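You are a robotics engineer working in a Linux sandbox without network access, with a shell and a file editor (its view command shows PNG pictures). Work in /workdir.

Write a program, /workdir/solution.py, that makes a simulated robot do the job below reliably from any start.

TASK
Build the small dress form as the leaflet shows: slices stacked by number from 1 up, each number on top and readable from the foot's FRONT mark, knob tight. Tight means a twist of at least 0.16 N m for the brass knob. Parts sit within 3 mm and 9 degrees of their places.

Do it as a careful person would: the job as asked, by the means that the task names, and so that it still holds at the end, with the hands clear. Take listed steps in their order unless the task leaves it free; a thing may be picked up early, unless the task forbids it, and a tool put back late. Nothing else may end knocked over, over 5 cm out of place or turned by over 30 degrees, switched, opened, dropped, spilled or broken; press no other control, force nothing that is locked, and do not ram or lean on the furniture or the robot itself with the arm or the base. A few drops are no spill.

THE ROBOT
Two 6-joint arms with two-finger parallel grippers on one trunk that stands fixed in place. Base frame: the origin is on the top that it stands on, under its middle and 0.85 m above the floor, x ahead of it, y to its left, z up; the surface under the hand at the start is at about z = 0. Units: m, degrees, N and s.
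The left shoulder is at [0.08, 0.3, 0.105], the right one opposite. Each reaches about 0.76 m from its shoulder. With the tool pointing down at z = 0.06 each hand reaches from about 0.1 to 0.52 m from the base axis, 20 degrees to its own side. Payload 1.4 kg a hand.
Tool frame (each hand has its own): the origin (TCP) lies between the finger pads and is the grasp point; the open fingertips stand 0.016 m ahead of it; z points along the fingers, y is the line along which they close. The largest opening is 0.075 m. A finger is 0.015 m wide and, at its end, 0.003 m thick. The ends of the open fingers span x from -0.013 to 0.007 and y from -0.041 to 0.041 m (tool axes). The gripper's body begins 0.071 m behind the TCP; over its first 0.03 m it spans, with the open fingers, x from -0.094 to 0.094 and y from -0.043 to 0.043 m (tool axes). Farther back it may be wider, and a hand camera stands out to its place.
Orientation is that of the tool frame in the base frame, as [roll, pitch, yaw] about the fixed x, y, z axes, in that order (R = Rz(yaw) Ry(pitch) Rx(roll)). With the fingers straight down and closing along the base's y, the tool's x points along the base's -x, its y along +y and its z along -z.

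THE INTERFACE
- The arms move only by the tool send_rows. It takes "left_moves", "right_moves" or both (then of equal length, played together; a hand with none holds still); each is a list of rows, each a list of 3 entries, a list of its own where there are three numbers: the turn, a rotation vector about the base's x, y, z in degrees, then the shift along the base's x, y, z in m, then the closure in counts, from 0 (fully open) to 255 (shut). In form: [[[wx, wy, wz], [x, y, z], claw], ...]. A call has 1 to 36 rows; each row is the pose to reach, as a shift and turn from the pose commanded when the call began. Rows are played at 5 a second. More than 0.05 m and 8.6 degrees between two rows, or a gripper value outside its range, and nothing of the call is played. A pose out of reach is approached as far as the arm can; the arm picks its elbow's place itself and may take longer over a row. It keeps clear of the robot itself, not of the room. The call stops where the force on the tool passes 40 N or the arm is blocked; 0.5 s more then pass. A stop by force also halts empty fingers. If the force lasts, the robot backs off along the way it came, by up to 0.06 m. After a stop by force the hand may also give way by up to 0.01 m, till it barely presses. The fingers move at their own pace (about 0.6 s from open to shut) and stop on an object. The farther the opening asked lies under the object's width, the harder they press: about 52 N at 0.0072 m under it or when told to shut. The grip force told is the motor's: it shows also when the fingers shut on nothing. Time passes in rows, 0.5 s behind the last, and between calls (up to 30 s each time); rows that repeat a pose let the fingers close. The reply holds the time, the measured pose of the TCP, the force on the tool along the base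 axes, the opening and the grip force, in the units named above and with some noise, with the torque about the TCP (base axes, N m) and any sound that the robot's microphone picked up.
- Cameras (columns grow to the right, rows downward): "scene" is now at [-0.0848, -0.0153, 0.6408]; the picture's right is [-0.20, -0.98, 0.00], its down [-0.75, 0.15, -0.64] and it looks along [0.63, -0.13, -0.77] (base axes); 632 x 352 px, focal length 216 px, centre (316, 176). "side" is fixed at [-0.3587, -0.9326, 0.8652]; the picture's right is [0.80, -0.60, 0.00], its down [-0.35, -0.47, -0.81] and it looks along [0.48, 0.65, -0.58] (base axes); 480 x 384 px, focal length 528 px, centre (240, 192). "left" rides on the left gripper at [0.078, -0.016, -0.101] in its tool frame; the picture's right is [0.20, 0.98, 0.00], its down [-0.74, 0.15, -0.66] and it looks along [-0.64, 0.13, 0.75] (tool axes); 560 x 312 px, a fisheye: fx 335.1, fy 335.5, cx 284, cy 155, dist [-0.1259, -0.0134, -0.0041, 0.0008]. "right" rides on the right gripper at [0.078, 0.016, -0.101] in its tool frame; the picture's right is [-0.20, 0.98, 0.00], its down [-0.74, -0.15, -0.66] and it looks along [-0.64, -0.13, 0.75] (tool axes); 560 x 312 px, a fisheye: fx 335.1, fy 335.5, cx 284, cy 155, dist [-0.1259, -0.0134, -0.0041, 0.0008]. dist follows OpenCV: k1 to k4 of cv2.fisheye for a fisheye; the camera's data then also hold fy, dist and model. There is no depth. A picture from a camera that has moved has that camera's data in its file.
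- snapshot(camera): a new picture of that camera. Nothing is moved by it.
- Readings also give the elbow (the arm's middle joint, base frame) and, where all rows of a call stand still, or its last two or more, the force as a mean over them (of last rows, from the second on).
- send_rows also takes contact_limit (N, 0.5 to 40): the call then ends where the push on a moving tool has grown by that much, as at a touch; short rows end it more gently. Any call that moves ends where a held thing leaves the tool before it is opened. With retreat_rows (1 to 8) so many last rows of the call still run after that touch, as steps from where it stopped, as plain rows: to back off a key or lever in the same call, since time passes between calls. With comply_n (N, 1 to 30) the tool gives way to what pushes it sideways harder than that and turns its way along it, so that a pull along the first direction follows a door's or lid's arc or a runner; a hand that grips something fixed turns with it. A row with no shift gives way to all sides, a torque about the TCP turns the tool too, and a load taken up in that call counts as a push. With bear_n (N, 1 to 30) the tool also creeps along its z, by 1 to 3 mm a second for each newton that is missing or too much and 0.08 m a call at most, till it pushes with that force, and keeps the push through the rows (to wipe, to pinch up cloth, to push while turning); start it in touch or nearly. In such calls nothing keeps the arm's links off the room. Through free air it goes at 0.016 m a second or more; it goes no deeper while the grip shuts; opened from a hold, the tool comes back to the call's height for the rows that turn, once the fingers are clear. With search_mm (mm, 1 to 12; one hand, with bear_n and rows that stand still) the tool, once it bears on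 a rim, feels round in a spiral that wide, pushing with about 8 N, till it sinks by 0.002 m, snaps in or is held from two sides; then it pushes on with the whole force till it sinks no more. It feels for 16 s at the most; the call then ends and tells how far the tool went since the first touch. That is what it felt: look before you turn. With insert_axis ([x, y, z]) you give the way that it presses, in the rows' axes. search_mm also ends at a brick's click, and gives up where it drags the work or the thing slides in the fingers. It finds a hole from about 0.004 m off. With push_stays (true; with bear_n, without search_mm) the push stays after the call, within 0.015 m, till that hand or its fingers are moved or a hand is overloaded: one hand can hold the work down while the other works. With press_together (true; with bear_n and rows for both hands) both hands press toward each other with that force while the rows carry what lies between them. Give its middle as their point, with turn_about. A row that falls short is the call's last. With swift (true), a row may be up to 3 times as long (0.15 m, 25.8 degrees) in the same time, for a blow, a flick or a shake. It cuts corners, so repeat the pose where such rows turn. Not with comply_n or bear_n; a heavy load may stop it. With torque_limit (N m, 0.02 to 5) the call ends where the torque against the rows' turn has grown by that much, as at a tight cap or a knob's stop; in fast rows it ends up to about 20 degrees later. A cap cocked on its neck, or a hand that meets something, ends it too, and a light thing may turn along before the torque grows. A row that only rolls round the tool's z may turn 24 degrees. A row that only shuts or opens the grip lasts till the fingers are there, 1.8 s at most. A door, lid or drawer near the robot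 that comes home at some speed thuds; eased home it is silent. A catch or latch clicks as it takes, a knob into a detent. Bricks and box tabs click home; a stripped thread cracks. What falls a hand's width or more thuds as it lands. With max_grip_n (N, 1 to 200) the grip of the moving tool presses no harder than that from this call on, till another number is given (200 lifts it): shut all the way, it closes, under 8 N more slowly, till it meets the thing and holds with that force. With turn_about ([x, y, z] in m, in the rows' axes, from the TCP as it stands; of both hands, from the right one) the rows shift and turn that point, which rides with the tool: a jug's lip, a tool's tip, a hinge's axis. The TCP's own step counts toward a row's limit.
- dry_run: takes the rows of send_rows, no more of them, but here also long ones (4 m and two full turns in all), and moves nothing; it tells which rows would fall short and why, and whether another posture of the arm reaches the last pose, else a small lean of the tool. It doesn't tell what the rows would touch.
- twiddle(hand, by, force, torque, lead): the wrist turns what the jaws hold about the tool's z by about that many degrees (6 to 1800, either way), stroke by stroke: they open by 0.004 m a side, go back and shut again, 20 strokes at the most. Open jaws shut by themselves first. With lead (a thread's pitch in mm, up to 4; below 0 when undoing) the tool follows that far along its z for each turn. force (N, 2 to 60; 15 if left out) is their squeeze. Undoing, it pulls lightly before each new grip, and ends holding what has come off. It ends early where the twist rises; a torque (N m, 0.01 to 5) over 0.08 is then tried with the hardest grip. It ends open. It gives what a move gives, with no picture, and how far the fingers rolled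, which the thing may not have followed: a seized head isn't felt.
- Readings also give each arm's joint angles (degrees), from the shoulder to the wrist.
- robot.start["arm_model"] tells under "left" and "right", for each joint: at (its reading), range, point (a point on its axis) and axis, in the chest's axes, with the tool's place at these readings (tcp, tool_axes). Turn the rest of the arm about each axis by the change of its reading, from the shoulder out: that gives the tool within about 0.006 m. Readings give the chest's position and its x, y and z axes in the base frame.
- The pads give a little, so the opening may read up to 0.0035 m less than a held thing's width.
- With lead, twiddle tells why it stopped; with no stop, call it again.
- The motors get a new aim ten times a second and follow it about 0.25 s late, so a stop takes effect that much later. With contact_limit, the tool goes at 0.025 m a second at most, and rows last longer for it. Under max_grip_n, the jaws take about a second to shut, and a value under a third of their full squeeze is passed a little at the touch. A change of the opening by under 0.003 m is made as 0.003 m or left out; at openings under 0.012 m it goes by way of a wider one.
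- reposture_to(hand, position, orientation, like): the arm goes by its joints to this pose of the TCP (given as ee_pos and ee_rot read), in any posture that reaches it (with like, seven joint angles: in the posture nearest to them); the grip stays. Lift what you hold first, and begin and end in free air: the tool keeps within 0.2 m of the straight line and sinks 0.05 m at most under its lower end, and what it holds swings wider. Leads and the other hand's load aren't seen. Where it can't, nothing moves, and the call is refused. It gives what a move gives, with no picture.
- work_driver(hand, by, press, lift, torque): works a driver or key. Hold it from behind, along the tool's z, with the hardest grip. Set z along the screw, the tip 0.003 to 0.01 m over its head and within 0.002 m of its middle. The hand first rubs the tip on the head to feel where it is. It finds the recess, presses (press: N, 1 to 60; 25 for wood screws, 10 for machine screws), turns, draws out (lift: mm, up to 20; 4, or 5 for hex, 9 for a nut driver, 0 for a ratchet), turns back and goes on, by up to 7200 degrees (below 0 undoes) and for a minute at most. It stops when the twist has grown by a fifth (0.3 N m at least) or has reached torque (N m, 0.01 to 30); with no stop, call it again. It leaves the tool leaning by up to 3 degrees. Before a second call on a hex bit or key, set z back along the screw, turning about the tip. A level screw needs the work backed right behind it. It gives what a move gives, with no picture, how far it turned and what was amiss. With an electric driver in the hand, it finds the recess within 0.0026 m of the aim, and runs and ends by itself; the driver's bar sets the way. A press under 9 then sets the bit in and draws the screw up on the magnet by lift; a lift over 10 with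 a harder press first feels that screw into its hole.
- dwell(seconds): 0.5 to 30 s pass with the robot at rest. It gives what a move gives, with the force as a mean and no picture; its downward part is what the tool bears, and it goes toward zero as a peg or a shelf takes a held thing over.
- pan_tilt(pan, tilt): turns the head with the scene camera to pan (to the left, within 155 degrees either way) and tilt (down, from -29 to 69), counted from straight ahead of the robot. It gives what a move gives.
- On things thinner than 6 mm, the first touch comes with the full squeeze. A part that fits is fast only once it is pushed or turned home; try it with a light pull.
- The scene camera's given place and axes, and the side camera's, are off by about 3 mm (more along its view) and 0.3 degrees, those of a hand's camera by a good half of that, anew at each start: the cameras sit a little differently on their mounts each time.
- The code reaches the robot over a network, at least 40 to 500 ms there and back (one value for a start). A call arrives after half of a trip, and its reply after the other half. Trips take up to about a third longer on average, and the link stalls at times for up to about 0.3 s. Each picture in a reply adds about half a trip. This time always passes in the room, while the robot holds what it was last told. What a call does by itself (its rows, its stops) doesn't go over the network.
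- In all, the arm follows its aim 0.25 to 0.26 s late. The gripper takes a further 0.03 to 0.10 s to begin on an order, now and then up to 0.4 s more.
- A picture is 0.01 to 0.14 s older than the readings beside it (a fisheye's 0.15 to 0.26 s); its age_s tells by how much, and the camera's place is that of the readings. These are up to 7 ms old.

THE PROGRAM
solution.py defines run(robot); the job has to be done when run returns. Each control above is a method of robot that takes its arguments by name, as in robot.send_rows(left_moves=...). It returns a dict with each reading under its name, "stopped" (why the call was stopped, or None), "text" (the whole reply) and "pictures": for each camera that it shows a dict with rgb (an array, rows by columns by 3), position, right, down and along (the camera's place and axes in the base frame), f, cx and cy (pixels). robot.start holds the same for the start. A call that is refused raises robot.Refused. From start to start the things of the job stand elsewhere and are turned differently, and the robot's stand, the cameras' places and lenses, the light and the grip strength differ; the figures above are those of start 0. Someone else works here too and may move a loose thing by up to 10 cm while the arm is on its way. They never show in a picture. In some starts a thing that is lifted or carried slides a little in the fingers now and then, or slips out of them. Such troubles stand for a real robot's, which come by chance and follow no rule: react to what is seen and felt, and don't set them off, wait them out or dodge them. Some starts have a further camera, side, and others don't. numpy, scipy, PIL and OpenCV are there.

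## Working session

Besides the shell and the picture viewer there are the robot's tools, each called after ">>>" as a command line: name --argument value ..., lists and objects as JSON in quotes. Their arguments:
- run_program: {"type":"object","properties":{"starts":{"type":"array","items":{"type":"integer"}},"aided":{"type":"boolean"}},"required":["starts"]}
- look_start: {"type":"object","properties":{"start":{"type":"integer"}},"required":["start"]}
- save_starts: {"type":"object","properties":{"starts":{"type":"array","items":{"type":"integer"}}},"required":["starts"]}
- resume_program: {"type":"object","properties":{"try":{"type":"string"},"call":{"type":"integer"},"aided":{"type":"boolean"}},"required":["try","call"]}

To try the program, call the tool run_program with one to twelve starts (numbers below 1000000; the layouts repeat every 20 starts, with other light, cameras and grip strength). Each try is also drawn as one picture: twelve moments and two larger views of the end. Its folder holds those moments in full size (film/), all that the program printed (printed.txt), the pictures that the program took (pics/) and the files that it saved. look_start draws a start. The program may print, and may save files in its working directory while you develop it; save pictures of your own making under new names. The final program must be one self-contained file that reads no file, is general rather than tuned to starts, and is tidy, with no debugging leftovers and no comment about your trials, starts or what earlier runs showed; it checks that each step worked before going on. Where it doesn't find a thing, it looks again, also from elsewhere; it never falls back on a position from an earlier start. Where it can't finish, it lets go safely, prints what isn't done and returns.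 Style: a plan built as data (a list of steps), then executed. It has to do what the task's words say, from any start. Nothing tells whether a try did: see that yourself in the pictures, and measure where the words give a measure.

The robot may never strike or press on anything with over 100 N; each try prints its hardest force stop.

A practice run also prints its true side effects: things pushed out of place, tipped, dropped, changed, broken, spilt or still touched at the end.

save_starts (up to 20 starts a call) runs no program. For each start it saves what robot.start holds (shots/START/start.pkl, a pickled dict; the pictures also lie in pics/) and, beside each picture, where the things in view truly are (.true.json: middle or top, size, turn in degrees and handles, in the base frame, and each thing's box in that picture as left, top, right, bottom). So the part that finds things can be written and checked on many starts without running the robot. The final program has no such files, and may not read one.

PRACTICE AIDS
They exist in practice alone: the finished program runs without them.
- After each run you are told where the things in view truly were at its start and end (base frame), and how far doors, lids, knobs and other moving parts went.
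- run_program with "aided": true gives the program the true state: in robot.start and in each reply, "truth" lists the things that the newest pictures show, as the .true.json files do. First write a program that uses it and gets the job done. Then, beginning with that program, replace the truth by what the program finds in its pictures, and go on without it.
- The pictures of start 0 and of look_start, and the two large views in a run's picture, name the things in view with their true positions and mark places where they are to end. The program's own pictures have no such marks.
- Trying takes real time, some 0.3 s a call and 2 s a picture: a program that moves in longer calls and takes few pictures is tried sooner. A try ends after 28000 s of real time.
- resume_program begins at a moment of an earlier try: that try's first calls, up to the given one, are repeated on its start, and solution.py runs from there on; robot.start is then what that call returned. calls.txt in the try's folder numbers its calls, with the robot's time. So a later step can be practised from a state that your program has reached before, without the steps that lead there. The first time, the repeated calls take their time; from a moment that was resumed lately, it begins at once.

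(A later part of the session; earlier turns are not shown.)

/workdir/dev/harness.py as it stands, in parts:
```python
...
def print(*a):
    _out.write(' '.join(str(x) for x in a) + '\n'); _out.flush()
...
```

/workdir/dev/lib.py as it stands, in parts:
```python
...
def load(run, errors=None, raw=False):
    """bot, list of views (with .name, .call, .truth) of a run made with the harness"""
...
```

View /workdir/runs/033_start518/film.png

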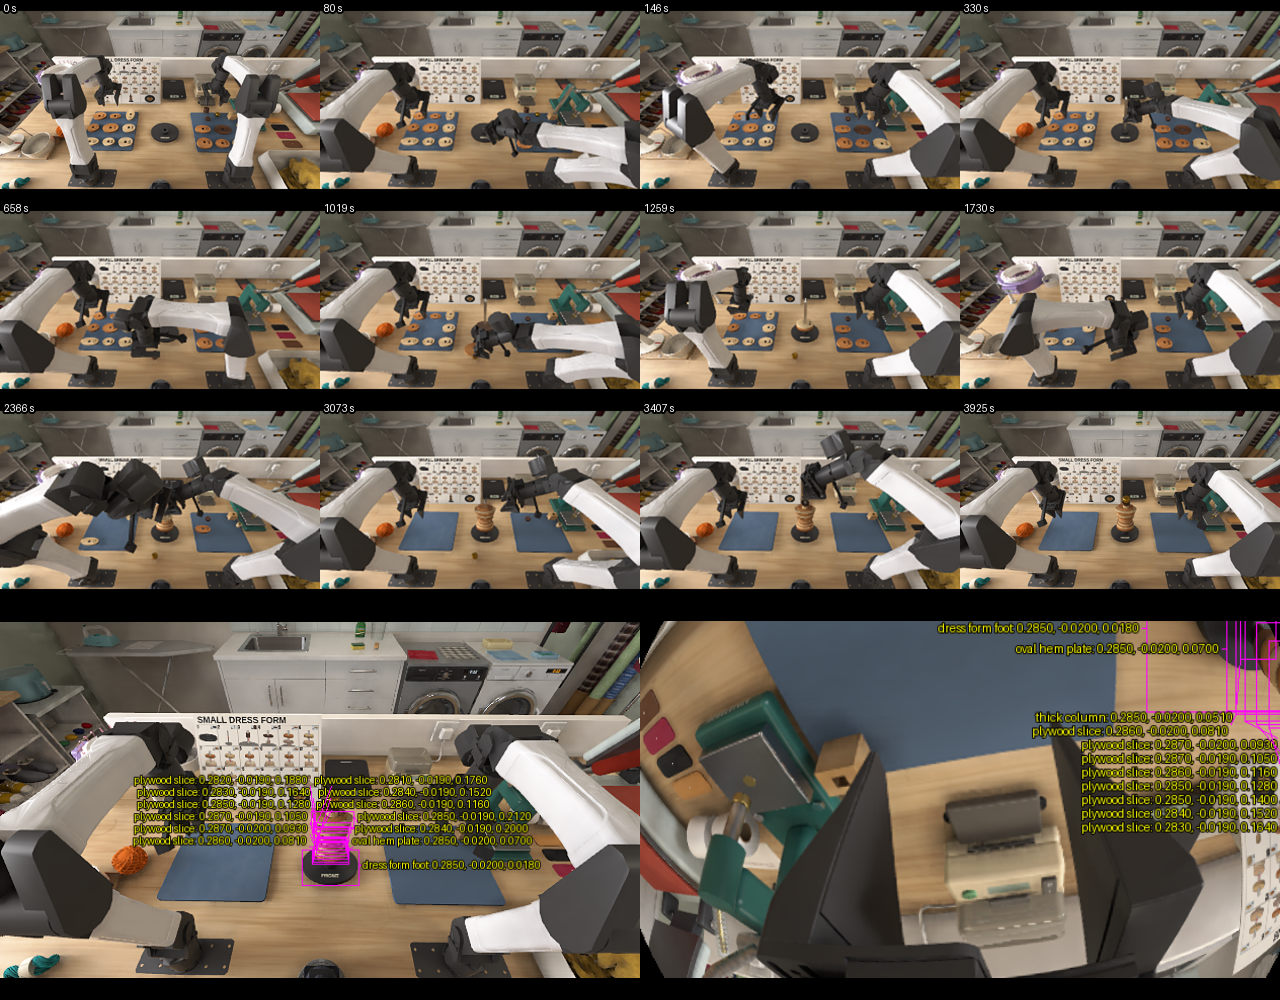

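```bash
cd /workdir; cat src/60_handling.py src/70_building.py
```

```text
# ---------------------------------------------------------------- looking for things and moving them

SIDES = {"left": ([0.13, -0.08], [0.47, 0.49]), "right": ([0.13, -0.49], [0.47, 0.06])}
PATCHES = np.array([[x, y] for x in (0.2, 0.38) for y in (-0.38, -0.13, 0.13, 0.38)])
LEANING_VIEWS = [(0.03, 30, (0, 45, 90)), (0.05, 55, (90, 45, 0)), (0.17, 55, (0, 45, 90)), (0.29, 55, (90, 45, 10))]
RISE = 0.05             # how far above its place a thing is carried to and from
LOW_LEANS = -40.0, 50.0     # between which the fingers reach down to the bench
RIGHTS_ITSELF = 25.0    # degrees of tilt from which a tall part falls onto its end
PUSH = 0.06             # how far the fingers go to push a thing
EVEN = np.r_[-0.1:0.11:0.025, 0.23:0.36:0.03]       # distances to the side that are not at a mat's edge
SPARE_PLACES = np.array([[x, y, MAT] for x in (0.24, 0.31, 0.38) for y in (0.22, 0.29, 0.36)]
                        + [[0.41, 0, 0], [0.41, 0.08, 0], [0.31, 0.09, 0]])      # on the left side


def grasp_of(thing, heading, lean, depth):
    """Tool poses in a thing's own axes, with the fingertips so deep under its top."""
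    angle = np.radians(lean)
    tips = 0.016 * np.cos(angle) + 0.007 * np.abs(np.sin(angle))
    behind = 0.008 * np.sin(angle)
    return [0, thing.bulge, 0] + (tips - depth)[..., None] * UP - behind[..., None] * ahead(heading), tool(heading, lean)


def rising(R):
    """The way up that keeps between the fingers' planes."""
    return unit(UP - R[..., 1] * R[..., 2:, 1])


class Bench(Space):
    """Knows where the things are, and moves the loose ones about."""

    def __init__(self, bot):
        super().__init__(bot)
        self.fixed, self.lost = {"foot", "block"}, {}
        self.blocked = []       # tool poses at which the fingers have not got around the next thing

    def arm_for(self, p):
        return self.bot.left if p[1] > 0 else self.bot.right

    def look_over(self, arm, low, high, count):
        self.park(self.other(arm))
        arm.grip(OPEN)
        views = []
        for q in self.vantages(arm, level_grid(low, high, 0.03, 0.02).reshape(-1, 3), count):
            self.travel(arm, q)
            views.append(arm.look())
        return views

    def taken(self, thing):
        """Whether something else is known to be where a thing seems to be."""
        return any(np.linalg.norm((thing.p - other.p) * [1, 1, 2]) < 0.015 for other in self.things.values() if other.name != thing.name)

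    def remember(self, views, low, high):
        """Note what views show between two corners."""
        found, held = recognise(views, low, high), [arm.held.name for arm in self.bot.arms if arm.held is not None]
        for name, thing in found.items():
            if not self.taken(thing) and name not in held and (name not in self.things or name not in self.fixed and thing.support > 0.8):
                self.things[name] = thing
        note("found", {name: round(float(thing.support), 2) for name, thing in found.items()})

    def survey(self, side):
        """Calibrate an arm on its side of the bench, with the foot's underside as the common zero, and see what is there."""
        arm, (low, high) = getattr(self.bot, side), SIDES[side]
        views = self.look_over(arm, low, high, 16)
        leaning = [self.peer(arm, np.array([0.3, 0.0, z]), -arm.side * heading, [lean])
                   for z, lean, headings in LEANING_VIEWS for heading in headings]
        calibrate(arm, views + leaning)
        views += leaning[:3]
        foot = recognise(views, [0.15, -0.15], [0.42, 0.12]).get("foot")
        if foot is None:
            raise Trouble("the foot was not found")
        grounded = foot.moved(-foot.bottom()[2] * UP, np.eye(3))
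        if np.linalg.norm(self.things.setdefault("foot", grounded).p - grounded.p) > 0.018:
            self.things["foot"] = grounded      # it has been moved since the other hand saw it
            self.relook(self.other(arm), "foot", self.other(arm).true.azimuth(foot.p))
        shift = self.things["foot"].p * [1, 1, 0] - foot.bottom()
        arm.correct(arm.errors + np.r_[np.zeros(12), shift * 1e3, 0, 0])
        for view in views:
            view.p = view.p + shift
        self.remember(views, low, high)
        if "spine" not in self.things:
            self.things.update(find_spine(views, low, high))
        if "spine" in self.things:
            self.unknown = []
        note("survey", side, arm.errors, "shift", shift * 1e3, "foot", foot.p * 1e3, yaw_of(foot.R), foot.support)

    def search(self, name):
        """Look for a thing around its last place, then patch by patch."""
        if name in self.things:
            self.lost[name] = self.things.pop(name).p
        last = self.lost.get(name, PATCHES[4])[:2]
        for middle in [last, *sorted(PATCHES, key=lambda patch: np.linalg.norm(patch - last))]:
            low, high = np.maximum(middle - 0.13, [0.06, -0.54]), np.minimum(middle + 0.13, [0.55, 0.53])
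            views = self.look_over(self.arm_for(middle), low, high, 6)
            self.remember(views, low, high)
            if name in LOOSE and (name not in self.things or self.things[name].support < 0.8):
                self.inspect(LOOSE[name], views, low, high)
            if name in self.things:
                return
        raise Trouble("the %s was not found" % name)

    def suggested(self, part, views, low, high, places):
        """Fits of a lost part around the free holes between two corners, and lying on its side at places."""
        holes = holes_at(views, spots(views, low, high)[0]) if part.walls() else []
        fits = [holed(part, hole, near) for hole, near in holes if not self.taken(hole)]
        fits += [tumbled(part, views, place) for place in places]
        return sorted(fits, key=lambda guess: 0.05 * guess.fallen() - guess.support)

    def inspect(self, part, views, low, high):
        """Look closely at the places where views suggest a lost part, which may lie any way up."""
        doubtful = [self.things.pop(part.name)] if part.name in self.things else []
        places = standing_out(views, low, high, MAT / 2 + part.size[1] / 2)
        guesses = self.suggested(part, views, low, high, places[self.gaps(places * [1, 1, 0]) > 0.004])
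        places = [guess.middle() for guess in doubtful + [guess for guess in guesses if guess.support > 0.68]]
        for _ in range(3):
            if not places:
                return
            place, arm = places[0], self.arm_for(places[0])
            places = [other for other in places if np.linalg.norm(other - place) > 0.02]
            self.park(self.other(arm))
            close = [self.peer(arm, place, arm.true.azimuth(place) + swing, [0, 20, -15]) for swing in (-60, 0, 60)]
            low, high = place[:2] - 0.05, place[:2] + 0.05
            fits = self.suggested(part, close, low, high, place + 0.007 * QUARTERS[:, 0])[:1]
            fits += [judged(seen, close) for name, seen in recognise(close, low, high).items() if name == part.name]
            seen = max(fits, key=lambda guess: guess.support - 0.05 * guess.fallen())
            note("inspect", part.name, place * 1e3, ["%.2f tilt %.0f" % (g.support, g.tilt()) for g in fits], thing=seen)
            if seen.support > (0.75 if seen.fallen() else 0.7):
                self.things[part.name] = seen
                return

    def relook(self, arm, name, heading):
        """Look at a loose thing from just above it; if it has gone, find it again and give False."""
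        thing = self.things[name]
        self.park(self.other(arm))
        arm.grip(OPEN)
        views = [self.peer(arm, thing.p, heading, [0, 20, -15])]
        spread = [0.01, 0.01, 0.002, 0, 0, 0.2] if thing.tilt() < 4 else [0.004, 0.004, 0.002, 0.05, 0.05, 0.1]
        seen = refit(thing, views, spread)
        note("relook", name, "%.2f" % seen.support, seen.p * 1e3, "%.1f" % yaw_of(seen.R), "by", (seen.p - thing.p) * 1e3, thing=seen)
        if seen.support < 0.56:
            self.search(name)
            return False
        upright = readable(seen, views)
        seen.face_down = upright.face_down = bool(seen.mark) and lettering(upright, views) < BLANK
        self.things[name] = seen if seen.face_down else upright
        return self.things[name].R[:, 0] @ thing.R[:, 0] > 0

    def take(self, arm, thing, grasp):
        """Pick a thing up with the tool at a pose given in the thing's axes."""
        p, R = thing.p + thing.R @ grasp[0], thing.R @ grasp[1]
        arm.grip(thing.gape())
        self.reach(arm, p + RISE * rising(R), R)
        arm.way_out = p + RISE * rising(R), R
        arm.move(p, R, step=0.008, settle=True)
        note("at", thing.name, (arm.pose()[0] - p) * 1e3)
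        if arm.gap() > 0.004:
            self.blocked.append((p, R))
            raise Trouble("the fingers did not get around the %s" % thing.name)
        self.grip(arm, thing)
        self.back_off(arm)

    def grip(self, arm, thing):
        """Shut the fingers on a thing, which they centre and square up."""
        if abs(arm.grip(0, rows=4) + 0.001 - thing.size[1]) > 0.004:
            raise Trouble("the fingers missed the %s" % thing.name)
        held = arm.hold(thing)
        note("grip", thing.name, arm.width(), held.p * 1e3)
        square = turn(np.cross(held.R[:, 2], unit(held.R[:, 2] * [1, 0, 1])))
        arm.held = held.moved(held.middle() * [1, 0, 1] - square @ held.middle(), square)
        arm.origin, arm.load, self.blocked = self.things.pop(thing.name), thing.weight, []

    def back_off(self, arm):
        way_out, arm.way_out = arm.way_out, None
        arm.move(*way_out, step=0.012)

    def gauge(self, arm):
        """See how far a thing has slid up or down in the fingers."""
        thing = arm.carried()
        seen = locate(thing, arm.look(), [0.0003, 0.0003, 0.002, 0.003, 0.003, 0.003], [0], range(-9, 5))
        note("gauge", seen.name, "%.2f" % seen.support, (seen.p - thing.p) * 1e3, thing=seen)
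        if seen.support > 0.62:
            arm.hold(thing.moved((seen.p - thing.p) * UP, np.eye(3)))

    def release(self, arm):
        """Open the fingers and give what they held, placed on the bench."""
        thing = arm.carried()
        arm.held, arm.load = None, 0.0
        arm.follow([arm.joints()])
        arm.grip(thing.gape())
        return thing

    def put(self, arm, goal):
        """Set what a hand holds down so that it lies like goal."""
        self.reach(arm, *arm.holding(goal.p + RISE * UP, goal.R))
        arm.way_out = arm.holding(goal.p + RISE * UP, goal.R)
        arm.move(*arm.holding(goal.p + 0.005 * UP, goal.R), step=0.01, settle=True)
        levels = np.arange(-0.004, -goal.bottom()[2] - 0.009, -0.004)
        level = arm.lower(lambda level: arm.holding(goal.p + level * UP, goal.R), levels, 0.003)
        thing = self.release(arm)
        note("put", goal.name, (thing.p - goal.p) * 1e3)
        self.things[goal.name] = goal.at(np.r_[thing.p[:2], goal.p[2] + level * (level < -0.005)], goal.R)
        self.back_off(arm)

    def shed(self, arm, lean):
        """Let go of what a hand holds at a lean, as low as it can over a free place. A thing that
        is left lying points its top at the arm, from where it is best stood up."""
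        hand, low = arm.hand_balls(OPEN), LOW_LEANS[0] <= lean <= LOW_LEANS[1]
        height = MAT + 0.006 - np.min(hand[:, :3] @ tool(0.0, lean)[2] - hand[:, 3])
        x, y, heading = combinations(np.arange(0.18, 0.42, 0.03), EVEN * arm.side, np.arange(0, 360, 15))
        p, R = np.c_[x, y, 0 * x + height], tool(heading, lean + 0 * x)
        landing = (p + R @ arm.held.middle()) * [1, 1, 0]
        room = np.minimum(self.gaps(landing + MAT * UP) - arm.held.size[0] / 2, 0.04)
        options = np.flatnonzero(room > min(room.max() - 0.01, 0.015))
        gaps = np.min([self.room_at(arm, p[options] + rise * UP, R[options], width=OPEN, floor=-1)[1] for rise in (0, RISE)], 0)
        outward = (R @ arm.held.R[:, 2] * ahead(arm.true.azimuth(p))).sum(1)
        merits = np.minimum(gaps, 0.02) + (0.3 * room - 0.01 * outward)[options] + 0.002 * self.chance.random(len(options))
        p, R, landing = (values[options[np.argmax(merits)]] for values in (p, R, landing))
        note("shed", p * 1e3, "heading %.0f lean %.0f" % (wrap(heading_of(R)), lean), merits.max(), gaps.max())
        self.reach(arm, p + RISE * UP, R)
        arm.way_out = arm.pose()
        arm.move(p, R, step=0.01, settle=True)
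        if low:
            arm.lower(lambda level: (p + level * UP, R), np.arange(-0.006, -0.024, -0.004), 0.003)
        self.lost[self.release(arm).name] = landing
        self.back_off(arm)

    def room_over(self, arm, thing, p, R, floor):
        """The least gaps around a hand that comes down to tool poses for a thing, and above a floor."""
        return np.min([self.room_at(arm, p + rise * rising(R), R, floor=z, width=thing.gape(), but=[thing.name])[1]
                       for rise, z in [(0, -1), (RISE / 2, -1), (RISE, -1), (0, floor - 0.008)]], 0)

    def grasps(self, arm, thing):
        """The roomiest grasps of a thing, best first: their merits, and their tool poses in its axes before and
        after the fingers shut. These differ where level fingers right a tall thing that leans."""
        leaning = thing.tilt() > 8
        headings, leans, depths, righting = combinations(*thing.ways_to_grasp(), range(1 + (leaning and thing.tall() and not thing.fallen())))
        depths = np.where(righting, depths.max(), depths)
        at, axes = grasp_of(thing, headings, leans, depths)
        roll = turn(-(righting * (ahead(headings + 90) @ thing.R[2]))[:, None] * ahead(headings))
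        middle = np.array([0, thing.bulge, -thing.size[2] / 2])
        picks, turns = middle + np.einsum("nij,nj->ni", roll, at - middle), roll @ axes
        p, R = thing.p + picks @ thing.R.T, thing.R @ turns
        merits = np.minimum(self.room_over(arm, thing, p, R, 0.002 if leaning else thing.bottom()[2]), 0.008)
        upright = thing.upright_at(leans)
        merits -= 4e-5 * (np.abs(upright) - np.abs(upright).min()) + 2e-4 * np.minimum(np.abs(upright - np.clip(upright, *LOW_LEANS)), 35)
        merits -= 0.001 * righting + 0.3 * (depths.max() - depths) + 0.002 * np.abs(R[:, 2, 1])
        for where, turned in self.blocked:
            merits -= 0.006 * (np.linalg.norm(p - where, axis=1) + 0.03 * np.linalg.norm(R - turned, axis=(1, 2)) < 0.01)
        best = np.argsort(-merits)[:24]
        return merits[best], (picks[best], turns[best]), (at[best], axes[best])

    def transfer(self, arm, thing, p, yaw):
        """The roomiest way for an arm to set a thing upright at p, turned as near to yaw as may be: its merit,
        the grasp and the thing as it would then lie."""
        merits, (picks, turns), (at, axes) = self.grasps(arm, thing)
        options = []
        for miss in np.arange(0, 360, 15.0):
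            R, off = yawed(yaw + miss), abs(wrap(miss, thing.period()))
            putting = self.room_over(arm, thing, p + at @ R.T, R @ axes, p[2] - thing.size[2])
< truncated lines 261-500 >
...), 0.002))
        else:
            raise Trouble("the spine did not go into the socket")
        self.release(arm)
        self.things["spine"] = planted
        self.fixed.add("spine")
        self.withdraw()

    def behind(self, p, R):
        """A pose of the open hand clear of the spine, behind one that is around it and easier on the wrist."""
        return p - 0.075 * unit(R[:, 2] * [1, 1, 0]) + 0.01 * UP, yawed(-8.0) @ R

    def withdraw(self):
        self.hand.way_out = self.behind(*self.hand.pose())
        self.back_off(self.hand)

    def find_all(self):
        for part in STACK + [KNOB]:
            if part.name not in self.things:
                self.search(part.name)

    def room_to_take(self, name, p, headings):
        """The gaps around a leaning hand that takes a part off the knob, if that stands at p."""
        R = tool(headings, LEAN + 0 * headings)
        return self.room_at(self.hand, p + 0.036 * UP, R, width=OPEN, but=["knob", name], floor=-1)[1]

    def stage(self, name):
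        """The freest place and heading for taking a part off the knob, the present place if that will do."""
        place, swing = combinations(np.arange(len(STAGES)), [15, -10, 40])
        p = STAGES[place.astype(int)]
        heading = self.hand.true.azimuth(p) + swing
        self.park(self.bot.left)
        free = np.minimum(self.room_to_take(name, p, heading), self.gaps(p + 0.01 * UP, but=["knob", name]) - 0.05)
        best = np.argmax(np.minimum(free, 0.012) + 0.008 * (np.linalg.norm((p - self.things["knob"].p)[:, :2], axis=1) < 0.012))
        return p[best], heading[best]

    def lay_out(self, name):
        """Get a part onto the knob (the knob: onto the bench), turned so that the leaning hand can take it."""
        for _ in range(12):
            if not {name, "knob"} <= set(self.things):
                self.find_all()
            place, heading = self.stage(name)
            part, knob = self.things[name], self.things["knob"]
            yaw = heading - self.grasp_heading(part)
            off = wrap(yaw_of(part.R) - yaw, part.period())
            handy = abs(off) < 12 or abs(off) < 35 and self.room_to_take(name, place[None], np.array([heading + off]))[0] > 0.008
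            on_knob = part is knob or np.linalg.norm(part.bottom() - knob.p) < 0.012
            if part.fallen():
                self.stand_up(name)
            elif part.tilt() > 8 and not on_knob and np.linalg.norm(part.p - knob.p) < part.size[0] / 2 + 0.016:
                self.carry(name, self.spare_places(part)[0], yaw_of(part.R))        # it leans on the knob and hides it
            elif knob.fallen():
                self.stand_up("knob")
            elif np.linalg.norm(knob.bottom() - place) > 0.012 and (part is knob or not on_knob):
                self.carry("knob", place + knob.size[2] * UP, 0.0)
            elif not on_knob:
                arm = self.arm_for(part.p)
                if self.relook(arm, "knob", arm.true.azimuth(knob.p)):
                    self.carry(name, self.things["knob"].p + part.size[2] * UP, yaw)
            elif not handy:
                self.carry(name, knob.p + part.size[2] * UP, yaw)
            elif self.relook(self.hand, name, heading + off):
                part = self.things[name]
                part.R = part.R @ yawed(wrap(yaw_of(part.R) - yaw, part.period()) - yaw_of(part.R) + yaw)
                return
        raise Trouble("the %s could not be laid out" % name)

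    def fetch(self, name):
        """Take a part with a leaning hand, its number on top."""
        for _ in range(4):
            self.lay_out(name)
            part = self.things[name]
            grasp = KNOB_GRASP if name == "knob" else (np.array(LEAN), min(part.size[2] + 0.001, 0.015))
            self.take(self.hand, part, grasp_of(part, self.grasp_heading(part), *grasp))
            if not part.face_down:
                return
            self.shed(self.hand, LEAN - 120)      # tipped well past upright, it falls on over
        raise Trouble("the %s lies on its face" % name)

    def on_spine(self, level, swing=0.0, aside=(0, 0, 0)):
        """The hand's pose that has the held part's underside at a level above the spine's shoulder."""
        foot, top = self.things["foot"], self.things["spine"].p
        axis = unit(top - foot.p + SOCKET * UP)
        R = turn(np.cross(UP, axis)) @ yawed(swing) @ foot.R
        return self.hand.holding(top + (level + self.hand.held.size[2]) * axis + foot.R @ aside, R)

    def watch_top(self):
        """Let both hands' cameras tell where the spine's top is under the held part; gives how far off it is."""
        spine, part = self.things["spine"], self.hand.carried()
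        views = [self.hand.look(), self.peer(self.bot.left, spine.p + 0.012 * UP, -30, [55, 62])]
        self.hand.mask(views[1])
        seen = locate(part.moved(np.median(self.offsets, 0), np.eye(3)), views[1],
                      [0.001, 0.001, 0.002, 0.01, 0.01, 0.01], (-2, 0, 2), (-2, 0, 2))
        self.offsets.append(seen.p - part.p)
        tops = [locate(spine, view, [0.002, 0.002, 0.002, 0.01, 0.01, 0.03]) for view in views]
        if max(top.support for top in tops) < 0.45:
            raise Trouble("the spine is not where it should stand")
        for view in views:
            view.p[2] = spine.p[2]
        miss = triangulated(views, spine.p, np.array([tops[0].p - part.bottom(), tops[1].p - seen.bottom()]) * [1, 1, 0])
        spine.p = np.r_[(part.bottom() + miss)[:2], spine.p[2]]
        note("miss", miss * 1e3, "top", (spine.p - self.things["foot"].p)[:2] * 1e3, "%.2f %.2f %.2f" % (seen.support, tops[0].support, tops[1].support), (seen.p - part.p) * 1e3, thing=part)
        note("spine", thing=spine)
        return np.linalg.norm(miss)

    def thread(self, name, level):
        """Take a part and bring it over the stud, down to a level."""
        arm, foot, spine = self.hand, self.things["foot"], self.things["spine"]
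        self.fetch(name)
        spine.p = np.r_[foot.p[:2], spine.p[2]]
        over = self.on_spine(STUD + arm.held.size[1] / 2 + 0.006 - arm.held.size[2] / 2)
        self.reach(arm, *over)
        self.gauge(arm)
        arm.way_out = over
        for guess in (0, 0, 0.003, -0.003):
            for _ in range(3):
                arm.move(*self.on_spine(STUD + 0.007), step=0.01, settle=True)
                if self.watch_top() < 0.0022:
                    break
            spine.p = spine.p + guess * foot.R[:, 0]
            reached = arm.lower(self.on_spine, np.arange(0.006, level - 0.008, -0.006), 0.005)
            if level < reached < 0.006:
                for aside in (PLAY_ON_STUD, -PLAY_ON_STUD, 0):
                    arm.bear(arm.line(*self.on_spine(0.006, aside=[aside, aside, 0]), 0.001))
                reached = arm.lower(self.on_spine, [-0.005, level - 0.006], 0.005)
            for swing in (4.0, -4.0):
                if level < reached < 0.006:
                    note("   swing", swing)
                    arm.bear(arm.line(*self.on_spine(level - 0.003, swing), 0.002))
                    reached = arm.lower(self.on_spine, [level - 0.006], 0.005)
            if reached < level:
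                return
            arm.bear(arm.line(*self.on_spine(STUD + 0.007), 0.003))
        raise Trouble("the %s did not go onto the spine" % name)

    def seated(self):
        """The next part as it lies when it is stacked."""
        part, foot = STACK[len(self.stacked)], self.things["foot"]
        return part.at(foot.p + sum(other.size[2] for other in self.stacked + [part]) * UP, foot.R)

    def sees_seated(self, part):
        """Whether a part that left the fingers has slid down the spine."""
        self.park(self.bot.left)
        view = self.peer(self.hand, part.p, self.heading() - 20, [45, 35, 57])
        seen = locate(part, view, [0.002, 0.002, 0.002, 0.01, 0.01, 0.03])
        note("seated?", part.name, "%.2f" % seen.support, (seen.p - part.p) * 1e3, thing=seen)
        return seen.support > 0.72

    def stack(self, name):
        """Thread a part onto the spine and slide it down onto the one before."""
        if name in self.fixed:
            return
        arm, spine, part = self.hand, self.things["spine"], self.seated()
        seat = part.bottom()[2] - spine.p[2]
        if name in self.things or not self.sees_seated(part):
            self.thread(name, -0.005)
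            levels = np.linspace(-0.012, seat - 0.01, int(-seat / 0.045) + 2)[1:]
            reached = arm.lower(self.on_spine, levels, 0.012)
            note("   seat %.1f" % ((reached - seat) * 1e3))
            if reached > seat + 0.005 or arm.width() < part.size[1] - 0.006:
                raise Trouble("the %s stuck on the spine" % name)
            self.release(arm)
            arm.way_out = self.behind(*arm.pose())
        self.things[name] = part
        self.stacked.append(part)
        self.fixed.add(name)
        spine.bare = min(-seat - part.size[2], 0.2)
        spine.parts = [part.moved(-spine.R.T @ np.r_[part.p[:2], spine.p[2]], spine.R.T) for part in self.stacked]
        if arm.way_out is not None:
            self.back_off(arm)

    def set_knob(self):
        """Set the knob on the stud."""
        if "knob" in self.fixed:
            return
        self.thread("knob", 0.0105)
        self.release(self.hand)
        self.things["knob"] = KNOB.at(self.stacked[-1].p + (KNOB.size[2] + 0.004) * UP, np.eye(3))
        self.fixed.add("knob")
        self.withdraw()

    def at_knob(self, swing=0.0):
        """The hand's pose around the knob on the stud."""
        knob = self.things["knob"]
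        p, R = grasp_of(knob, np.array(self.heading() + swing), *KNOB_GRASP)
        return knob.p + p, R

    def swing(self):
        return wrap(yaw_of(self.hand.pose()[1] @ self.at_knob()[1].T))

    def swing_to(self, last, step, **options):
        """Swing the hand about the knob, step degrees a row."""
        first = self.swing()
        swings = np.linspace(first, last, int(abs(last - first) / step) + 2)[1:]
        aims = np.array([self.hand.true.solve(*self.at_knob(swing)) for swing in swings])
        if self.hand.room(aims).min() < 0:
            raise Trouble("the right hand cannot reach")
        self.hand.follow(aims, **options)

    def resists(self, last, step, torque):
        """Turn the knob; gives whether its twist grew by a torque before the hand got to a swing."""
        if abs(self.hand.grip(0, rows=4) - KNOB.size[1]) > 0.004:
            raise Trouble("the fingers missed the knob")
        try:
            self.swing_to(last, step, torque_limit=torque)
            resisted = self.bot.reading["right_moment"][2] > torque + DRAG
        except Trouble:
            resisted = "torque" in str(self.bot.reading["stopped"])
            if not resisted:
                raise
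        note("   turned to %.1f" % self.swing(), resisted, self.bot.reading["right_moment"], self.bot.reading["right_force"])
        self.hand.grip(KNOB.gape())
        return resisted

    def steady(self):
        """Hold the foot down with the left fingertips, so that it cannot turn along with the knob."""
        arm, foot = self.bot.left, self.things["foot"]
        self.park(self.hand)
        arm.grip(0.012)
        p, R = grasp_of(foot, *combinations(self.heading() + np.arange(150, 211, 10), [50]), foot.boss)
        p = p + foot.p + 0.41 * foot.size[0] * ahead(self.heading())
        gaps = np.min([self.room_at(arm, p + rise * UP, R, but=["foot"], floor=-1)[1] for rise in (0, 0.015)], 0)
        p, R = p[np.argmax(gaps)], R[np.argmax(gaps)]
        note("steady", gaps * 1e3)
        way_out = p + 0.015 * UP - 0.03 * R[:, 2], R
        self.reach(arm, *way_out)
        arm.way_out = way_out
        arm.move(p + 0.006 * UP, R, step=0.01)
        arm.bear(arm.line(p, R, 0.002), -0.3 * PRESS * UP, TIPS)
        self.press()
        note("   pressed", (arm.pose()[0] - p) * 1e3, self.bot.reading["left_force"])
        if abs(arm.pose()[0][2] - p[2]) > 0.007:
            raise Trouble("the fingers missed the foot")

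    def press(self):
        self.bot.left.bear([self.bot.left.aim], -PRESS * UP, TIPS, linger=0)

    def screw(self):
        """Turn the knob on, stroke by stroke, until it meets the cap; then tighten it slowly."""
        arm, misses = self.hand, 0
        swings = [swing for swing in np.arange(-STROKE, 1, 5) if arm.room(arm.true.solve(*self.at_knob(swing))) > 1]
        first, middle, last = max(swings), np.mean(swings), min(swings)
        note("strokes", first, last)
        self.steady()
        arm.grip(KNOB.gape())
        self.reach(arm, *self.behind(*self.at_knob(middle)))
        arm.way_out = self.behind(*self.at_knob(middle))
        arm.move(*self.at_knob(middle), step=0.012)
        for _ in range(int(MOST_TURNS * 360 / (first - last))):
            self.swing_to(first, 8.0)
            if self.resists(last, 3.5, SEATED):
                self.press()
                self.swing_to(middle + 15, 8.0, settle=True)
                if self.resists(middle, 0.5, TIGHT):
                    return
                misses += 1
                if misses > 3:
                    break
        raise Trouble("the knob did not get tight")

    def check_knob(self):
        """See that the tight knob has come down onto the cap."""
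        cap = self.stacked[-1]
        view = self.peer(self.bot.left, cap.p + 0.012 * UP, -30, [55, 62])
        self.park(self.bot.left)
        cap = locate(cap, view, [0.002, 0.002, 0.003, 0.01, 0.01, 0])
        knob = locate(KNOB.at(cap.p + KNOB.size[2] * UP, cap.R), view, [0.001, 0.001, 0.002, 0.01, 0.01, 0], [0], range(-2, 9, 2))
        note("check", "%.2f %.2f" % (cap.support, knob.support), (knob.bottom() - cap.p) * 1e3, thing=knob)
        if min(cap.support, knob.support) > 0.5 and knob.bottom()[2] - cap.p[2] > 0.003:
            raise Trouble("the knob is not down on the cap")

    def recover(self):
        """Get both hands out of where they are, lay down the part they hold, and park them."""
        for arm in self.bot.arms:
            if arm.held is not None and arm.width() < arm.held.size[1] - 0.006:
                self.lost[arm.held.name] = arm.pose()[0]
                arm.held, arm.load = None, 0.0
            if arm.held is None:
                arm.grip(arm.width() + 0.016)
            if arm.way_out is not None:
                self.back_off(arm)
        for arm in sorted(self.bot.arms, key=lambda arm: arm.held is not None):
            if arm.held is not None and arm.held.name != "spine":
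                self.put(arm, arm.origin)
            if arm.held is None:
                self.park(arm)

    def give_up(self):
        """Lay down whatever is still in a hand, the spine on its side."""
        for arm in self.bot.arms:
            if arm.held is not None:
                self.shed(arm, lean_of(arm.held.R[:, 2]) - 90 * (arm.held.name == "spine"))
        self.recover()
```

```bash
cd /workdir; cat > tmp/sheet.py <<'E'
import sys, glob, os, json, cv2, numpy as np
run, a, b = sys.argv[1], int(sys.argv[2]), int(sys.argv[3]); step=int(sys.argv[4]) if len(sys.argv)>4 else 1
sides = sys.argv[5].split(',') if len(sys.argv)>5 else ['left','right']
fs = sorted([f for f in glob.glob('runs/%s/pics/*.png' % run) if a <= int(os.path.basename(f).split('_')[0]) <= b and any(s in os.path.basename(f) for s in sides)], key=lambda f: int(os.path.basename(f).split('_')[0]))[::step]
ims=[]
for f in fs:
    im = cv2.resize(cv2.imread(f)[::-1, ::-1], (320,178), interpolation=cv2.INTER_AREA); d=json.load(open(f[:-3]+'json'))
    cv2.putText(im, os.path.basename(f)[:-4]+' '+' '.join('%.2f'%x for x in d['position']), (3,12), 0, .42, (0,255,255)); ims.append(im)
cols=5
ims += [ims[0]*0]*(-len(ims)%cols)
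cv2.imwrite('tmp/m0.png', np.vstack([np.hstack(ims[i:i+cols]) for i in range(0,len(ims),cols)])); print(len(fs))
E
awk '$2>380 && $2<1050' runs/033_start518/calls.txt | awk '/snapshot/{printf "%s:%s ", $1,$2}'; echo; ls runs/033_start518/pics | grep png | awk -F_ '$1>200 && $1<520' | tr '\n' ' '
```

```text
174:420.7 178:437.1 180:440.9 182:444.6 184:447.8 186:450.2 188:454.3 191:478.4 193:479.8 195:482.4 198:487.2 208:513.5 218:540.2 236:593.7 239:605.4 256:658.5 265:690.2 268:699.9 270:705.6 272:711.0 274:712.5 278:726.7 280:729.4 297:777.0 300:788.1 315:830.0 323:855.2 326:865.4 328:871.2 330:876.6 332:878.0 349:927.3 352:934.3 371:999.3 379:1024.2 382:1034.2 384:1040.0 
210_right.png 214_left.png 216_left.png 219_left.png 221_left.png 223_left.png 225_left.png 229_right.png 231_right.png 233_right.png 236_right.png 247_right.png 258_right.png 278_right.png 281_right.png 300_right.png 309_right.png 313_right.png 315_left.png 317_right.png 319_left.png 323_right.png 325_left.png 344_right.png 347_right.png 363_right.png 371_right.png 375_right.png 377_left.png 379_right.png 381_left.png 399_left.png 402_left.png 422_right.png 431_right.png 434_right.png 436_left.png 439_right.png 441_left.png 458_right.png 461_right.png 479_right.png 487_right.png 490_right.png 493_left.png 496_right.png 498_left.png 514_left.png 518_left.png 
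```

```bash
cd /workdir; python tmp/sheet.py 033_start518 236 461
```

```text
31
```

View /workdir/tmp/m0.png

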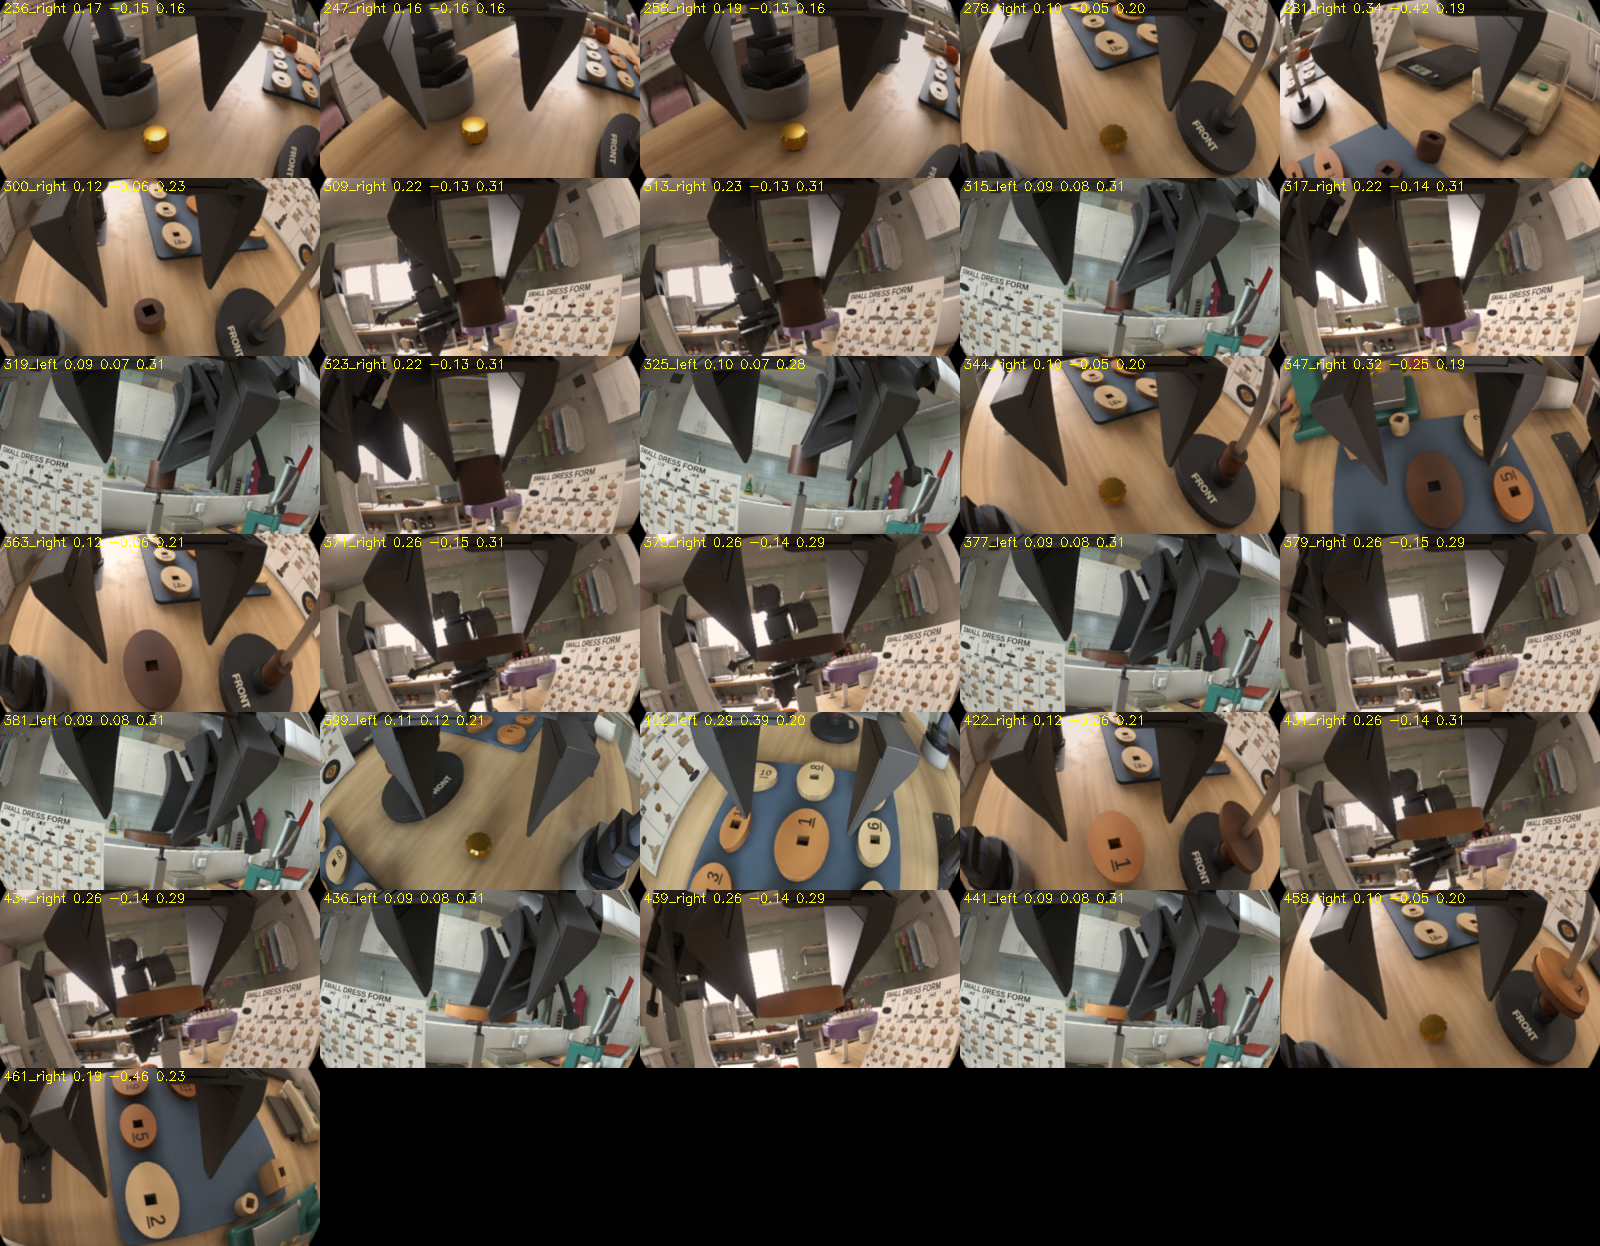

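```bash
cd /workdir; cat > tmp/seq.py <<'E'
import sys, glob, os, json
run=sys.argv[1]
fs = sorted([f for f in glob.glob('runs/%s/pics/*.json' % run) if 'left' in f or 'right' in f], key=lambda f: int(os.path.basename(f).split('_')[0]))
out=[]
for f in fs:
    d=json.load(open(f)); n=int(os.path.basename(f).split('_')[0])
    if n<150: continue
    hi = d['position'][2]>0.27 and d['along'][2]>-0.35
    out.append(('%d%s'%(n, ('R' if hi else 'r') if 'right' in f else ('L' if hi else 'l'))))
print(run, ' '.join(out))
E
for s in 508 510 517 536 509; do python tmp/seq.py 033_start$s; done
```

```text
033_start508 150r 163l 165l 169l 171l 182L 190r 210r 213r 232r 242R 246R 248L 267r 271r 289r 297R 300R 302L 305R 307L 325l 328l 345r 354R 357R 359L 364R 366L 383r 387r 403r 410R 413R 415L 432l 435l 452r 460R 463R 465L 467R 469L 491r 498R 502R 504L 508R 510L 531l 534l 550r 559R 563R 565L 567R 569L 585r 588r 605r 613R 616R 618L 620R 622L 639l 642l 657r 665R 668R 670L 672R 674L 689l 692l 709r 717R 719R 721L 723R 725L 741l 744l 763r 770R 772R 774L 777R 779L 794r 797r 815r 822R 825R 827L 829R 831L 847l 850l 868r 877R 880R 882L 885R 887L 900r 903r 921r 930R 933R 935L 937R 939L 953l 956l 973r 981R 983R 985L 987R 989L 1003l 1006l 1025r 1033R 1036R 1038L 1041R 1043L 1055r 1058r 1078r 1087R 1091R 1093L 1096R 1098L 1110r 1113r 1131r 1140R 1142R 1144L 1148R 1150L 1165R 1167L 1184r 1193R 1196R 1198L 1202R 1204l 1208R 1210l 1214R 1216l 1367L
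033_start510 160l 162l 166l 168l 181L 188r 208r 211r 232r 239R 243R 245L 265r 269r 287r 296R 298R 301L 305R 307L 325l 328l 347r 355R 359R 361L 363R 365L 382r 385r 402l 420l 436r 446R 448R 450L 467l 470l 487r 494R 497R 499L 501R 503L 520l 523l 540r 547R 549R 551L 553R 555L 571r 574r 589r 598R 601R 603L 605R 607L 624l 627l 643r 652R 655R 657L 659R 661L 676l 680l 695r 703R 707R 709L 711R 713L 728l 731l 748r 756R 759R 761L 763R 765L 786r 793R 795R 797L 800R 802L 817r 820r 836r 844R 848R 850L 855R 857L 872l 875l 895r 903R 907R 909L 911R 913L 926r 929r 945r 952R 955R 957L 959R 961L 975l 978l 995r 1003R 1005R 1007L 1009R 1011L 1025l 1028l 1045r 1054R 1056R 1058L 1060R 1062L 1078R 1080L 1093r 1096r 1112r 1121R 1125R 1127L 1131R 1133L 1146r 1149r 1168r 1177R 1181R 1183L 1187R 1189L 1206R 1208L 1220r 1229R 1232R 1234L 1236R 1238L 1381L
033_start517 162l 165l 170l 172l 182L 190r 204r 208r 210r 212r 214r 217r 219r 223r 225r 227r 230r 248r 253r 272r 281R 284R 287L 305r 309r 328r 346r 355R 358R 360L 378l 381l 397r 406R 410R 412L 415R 417L 434r 437r 455r 464R 468R 470L 474R 476L 493l 496l 514r 521R 525R 528L 531R 533L 549l 552l 571r 581R 585R 587L 590R 592L 607r 611r 626r 635R 639R 641L 644R 646L 671r 679R 682R 684L 688R 690L 707l 710l 727r 736R 739R 741L 743R 745L 761R 763L 779l 782l 799r 808R 811R 813L 815R 817L 832l 835l 853r 862R 865R 867L 870R 872L 887r 890r 908r 915R 918R 920L 922R 924L 944r 952R 955R 957L 960R 962L 982l 985l 1002r 1010R 1013R 1015L 1018R 1020L 1045r 1054R 1058R 1060L 1065R 1067L 1080r 1083r 1097r 1105R 1109R 1111L 1114R 1116L 1132R 1134L 1148l 1151l 1169r 1179R 1182R 1184L 1188R 1190L 1204l 1207l 1224r 1233R 1235R 1237L 1239R 1241L 1253r 1256r 1273r 1282R 1286R 1288L 1292R 1294L 1307r 1310r 1329r 1338R 1342R 1344L 1348R 1350L 1363r 1371R 1375R 1377L 1379R 1381L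 1532L
033_start536 159l 163l 169l 171l 184L 192r 212r 217r 233r 235r 237r 240r 242r 244r 247r 251r 269r 278R 282R 285L 304r 307r 325r 332R 334R 337L 355l 358l 375r 384R 386R 388L 391R 393L 410r 414r 430l 448r 455R 458R 460L 476l 481l 499r 506R 509R 511L 514R 516L 533l 536l 555r 562R 564R 566L 568R 570L 586r 590r 609r 612r 631l 648r 658R 660R 662L 664R 666L 682l 685l 703r 711R 714R 717L 719R 721L 724R 726L 741l 744l 763r 770R 774R 776L 778R 780L 796l 799l 816r 823R 825R 828L 830R 832L 846r 849r 867r 877R 880R 882L 885R 887L 902l 905l 922r 930R 932R 934L 936R 938L 951r 954r 972r 980R 982R 984L 987R 989L 1003l 1006l 1024l 1042r 1051R 1054R 1056L 1059R 1061L 1075l 1078l 1095r 1104R 1107R 1110L 1112R 1114L 1126r 1129r 1141r 1145r 1159r 1163r 1177r 1180r 1198l 1216r 1227R 1229R 1231L 1233R 1235L 1247r 1251r 1269r 1279R 1281R 1283L 1287R 1289L 1303R 1305L 1317r 1326R 1329R 1331L 1333R 1335L 1485L
033_start509 160l 163l 166l 169l 179L 187r 207r 210r 225r 229l 231l 233l 235l 237l 240l 244l 247l 249l 251l 253l 255l 258l 260l 262l 266l 287r 289r 291r 293r 295r 297r 301r 304r 324r 331R 333R 335L 338R 340L 358r 361r 377r 384R 386R 389L 391R 393L 411l 414l 432r 439R 441R 444L 446R 448L 464r 468r 483r 491R 494R 496L 513l 516l 533r 541R 544R 546L 548R 550L 567l 570l 587r 594R 598R 600L 602R 604L 620r 624r 641r 650R 654R 656L 659R 661L 678l 681l 698r 706R 708R 710L 712R 714L 729l 732l 749r 758R 761R 763L 768R 770L 785l 788l 806r 815R 817R 819L 821R 823L 837r 840r 856r 863R 867R 869L 873R 875L 891l 894l 910r 919R 923R 926L 929R 931L 944r 947r 966r 975R 978R 980L 982R 984L 998l 1001l 1020r 1027R 1029R 1031L 1034R 1036L 1050l 1053l 1073l 1091r 1099R 1101R 1103L 1105R 1107L 1119r 1123r 1139r 1146R 1148R 1150L 1152R 1154L 1156R 1158L 1174R 1176L 1180R 1182L 1194r 1197r 1212r 1220R 1224R 1226L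 1228R 1230L 1233R 1235L 1248r 1255R 1258R 1260L 1262R 1264L 1268R 1270L 1411L
```

```bash
cd /workdir; cat > tmp/pick.py <<'E'
import sys, glob, os, json, cv2, numpy as np
ims=[]
for spec in sys.argv[2:]:
    run, ns = spec.split(':')
    for n in ns.split(','):
        f=glob.glob('runs/033_start%s/pics/%03d_*.png'%(run,int(n)))[0]
        im = cv2.resize(cv2.imread(f)[::-1, ::-1], (400,223), interpolation=cv2.INTER_AREA)
        cv2.putText(im, run+' '+os.path.basename(f)[:-4], (3,14), 0, .5, (0,255,255)); ims.append(im)
cols=int(sys.argv[1])
ims += [ims[0]*0]*(-len(ims)%cols)
cv2.imwrite('tmp/m0.png', np.vstack([np.hstack(ims[i:i+cols]) for i in range(0,len(ims),cols)]))
E
python tmp/pick.py 4 508:452,469,491,510 510:748,765,786,802 517:626,646,671,690 517:908,924,944,962 517:1002,1020,1045,1067 509:187,207,210,225
```

```text
(no output)
```

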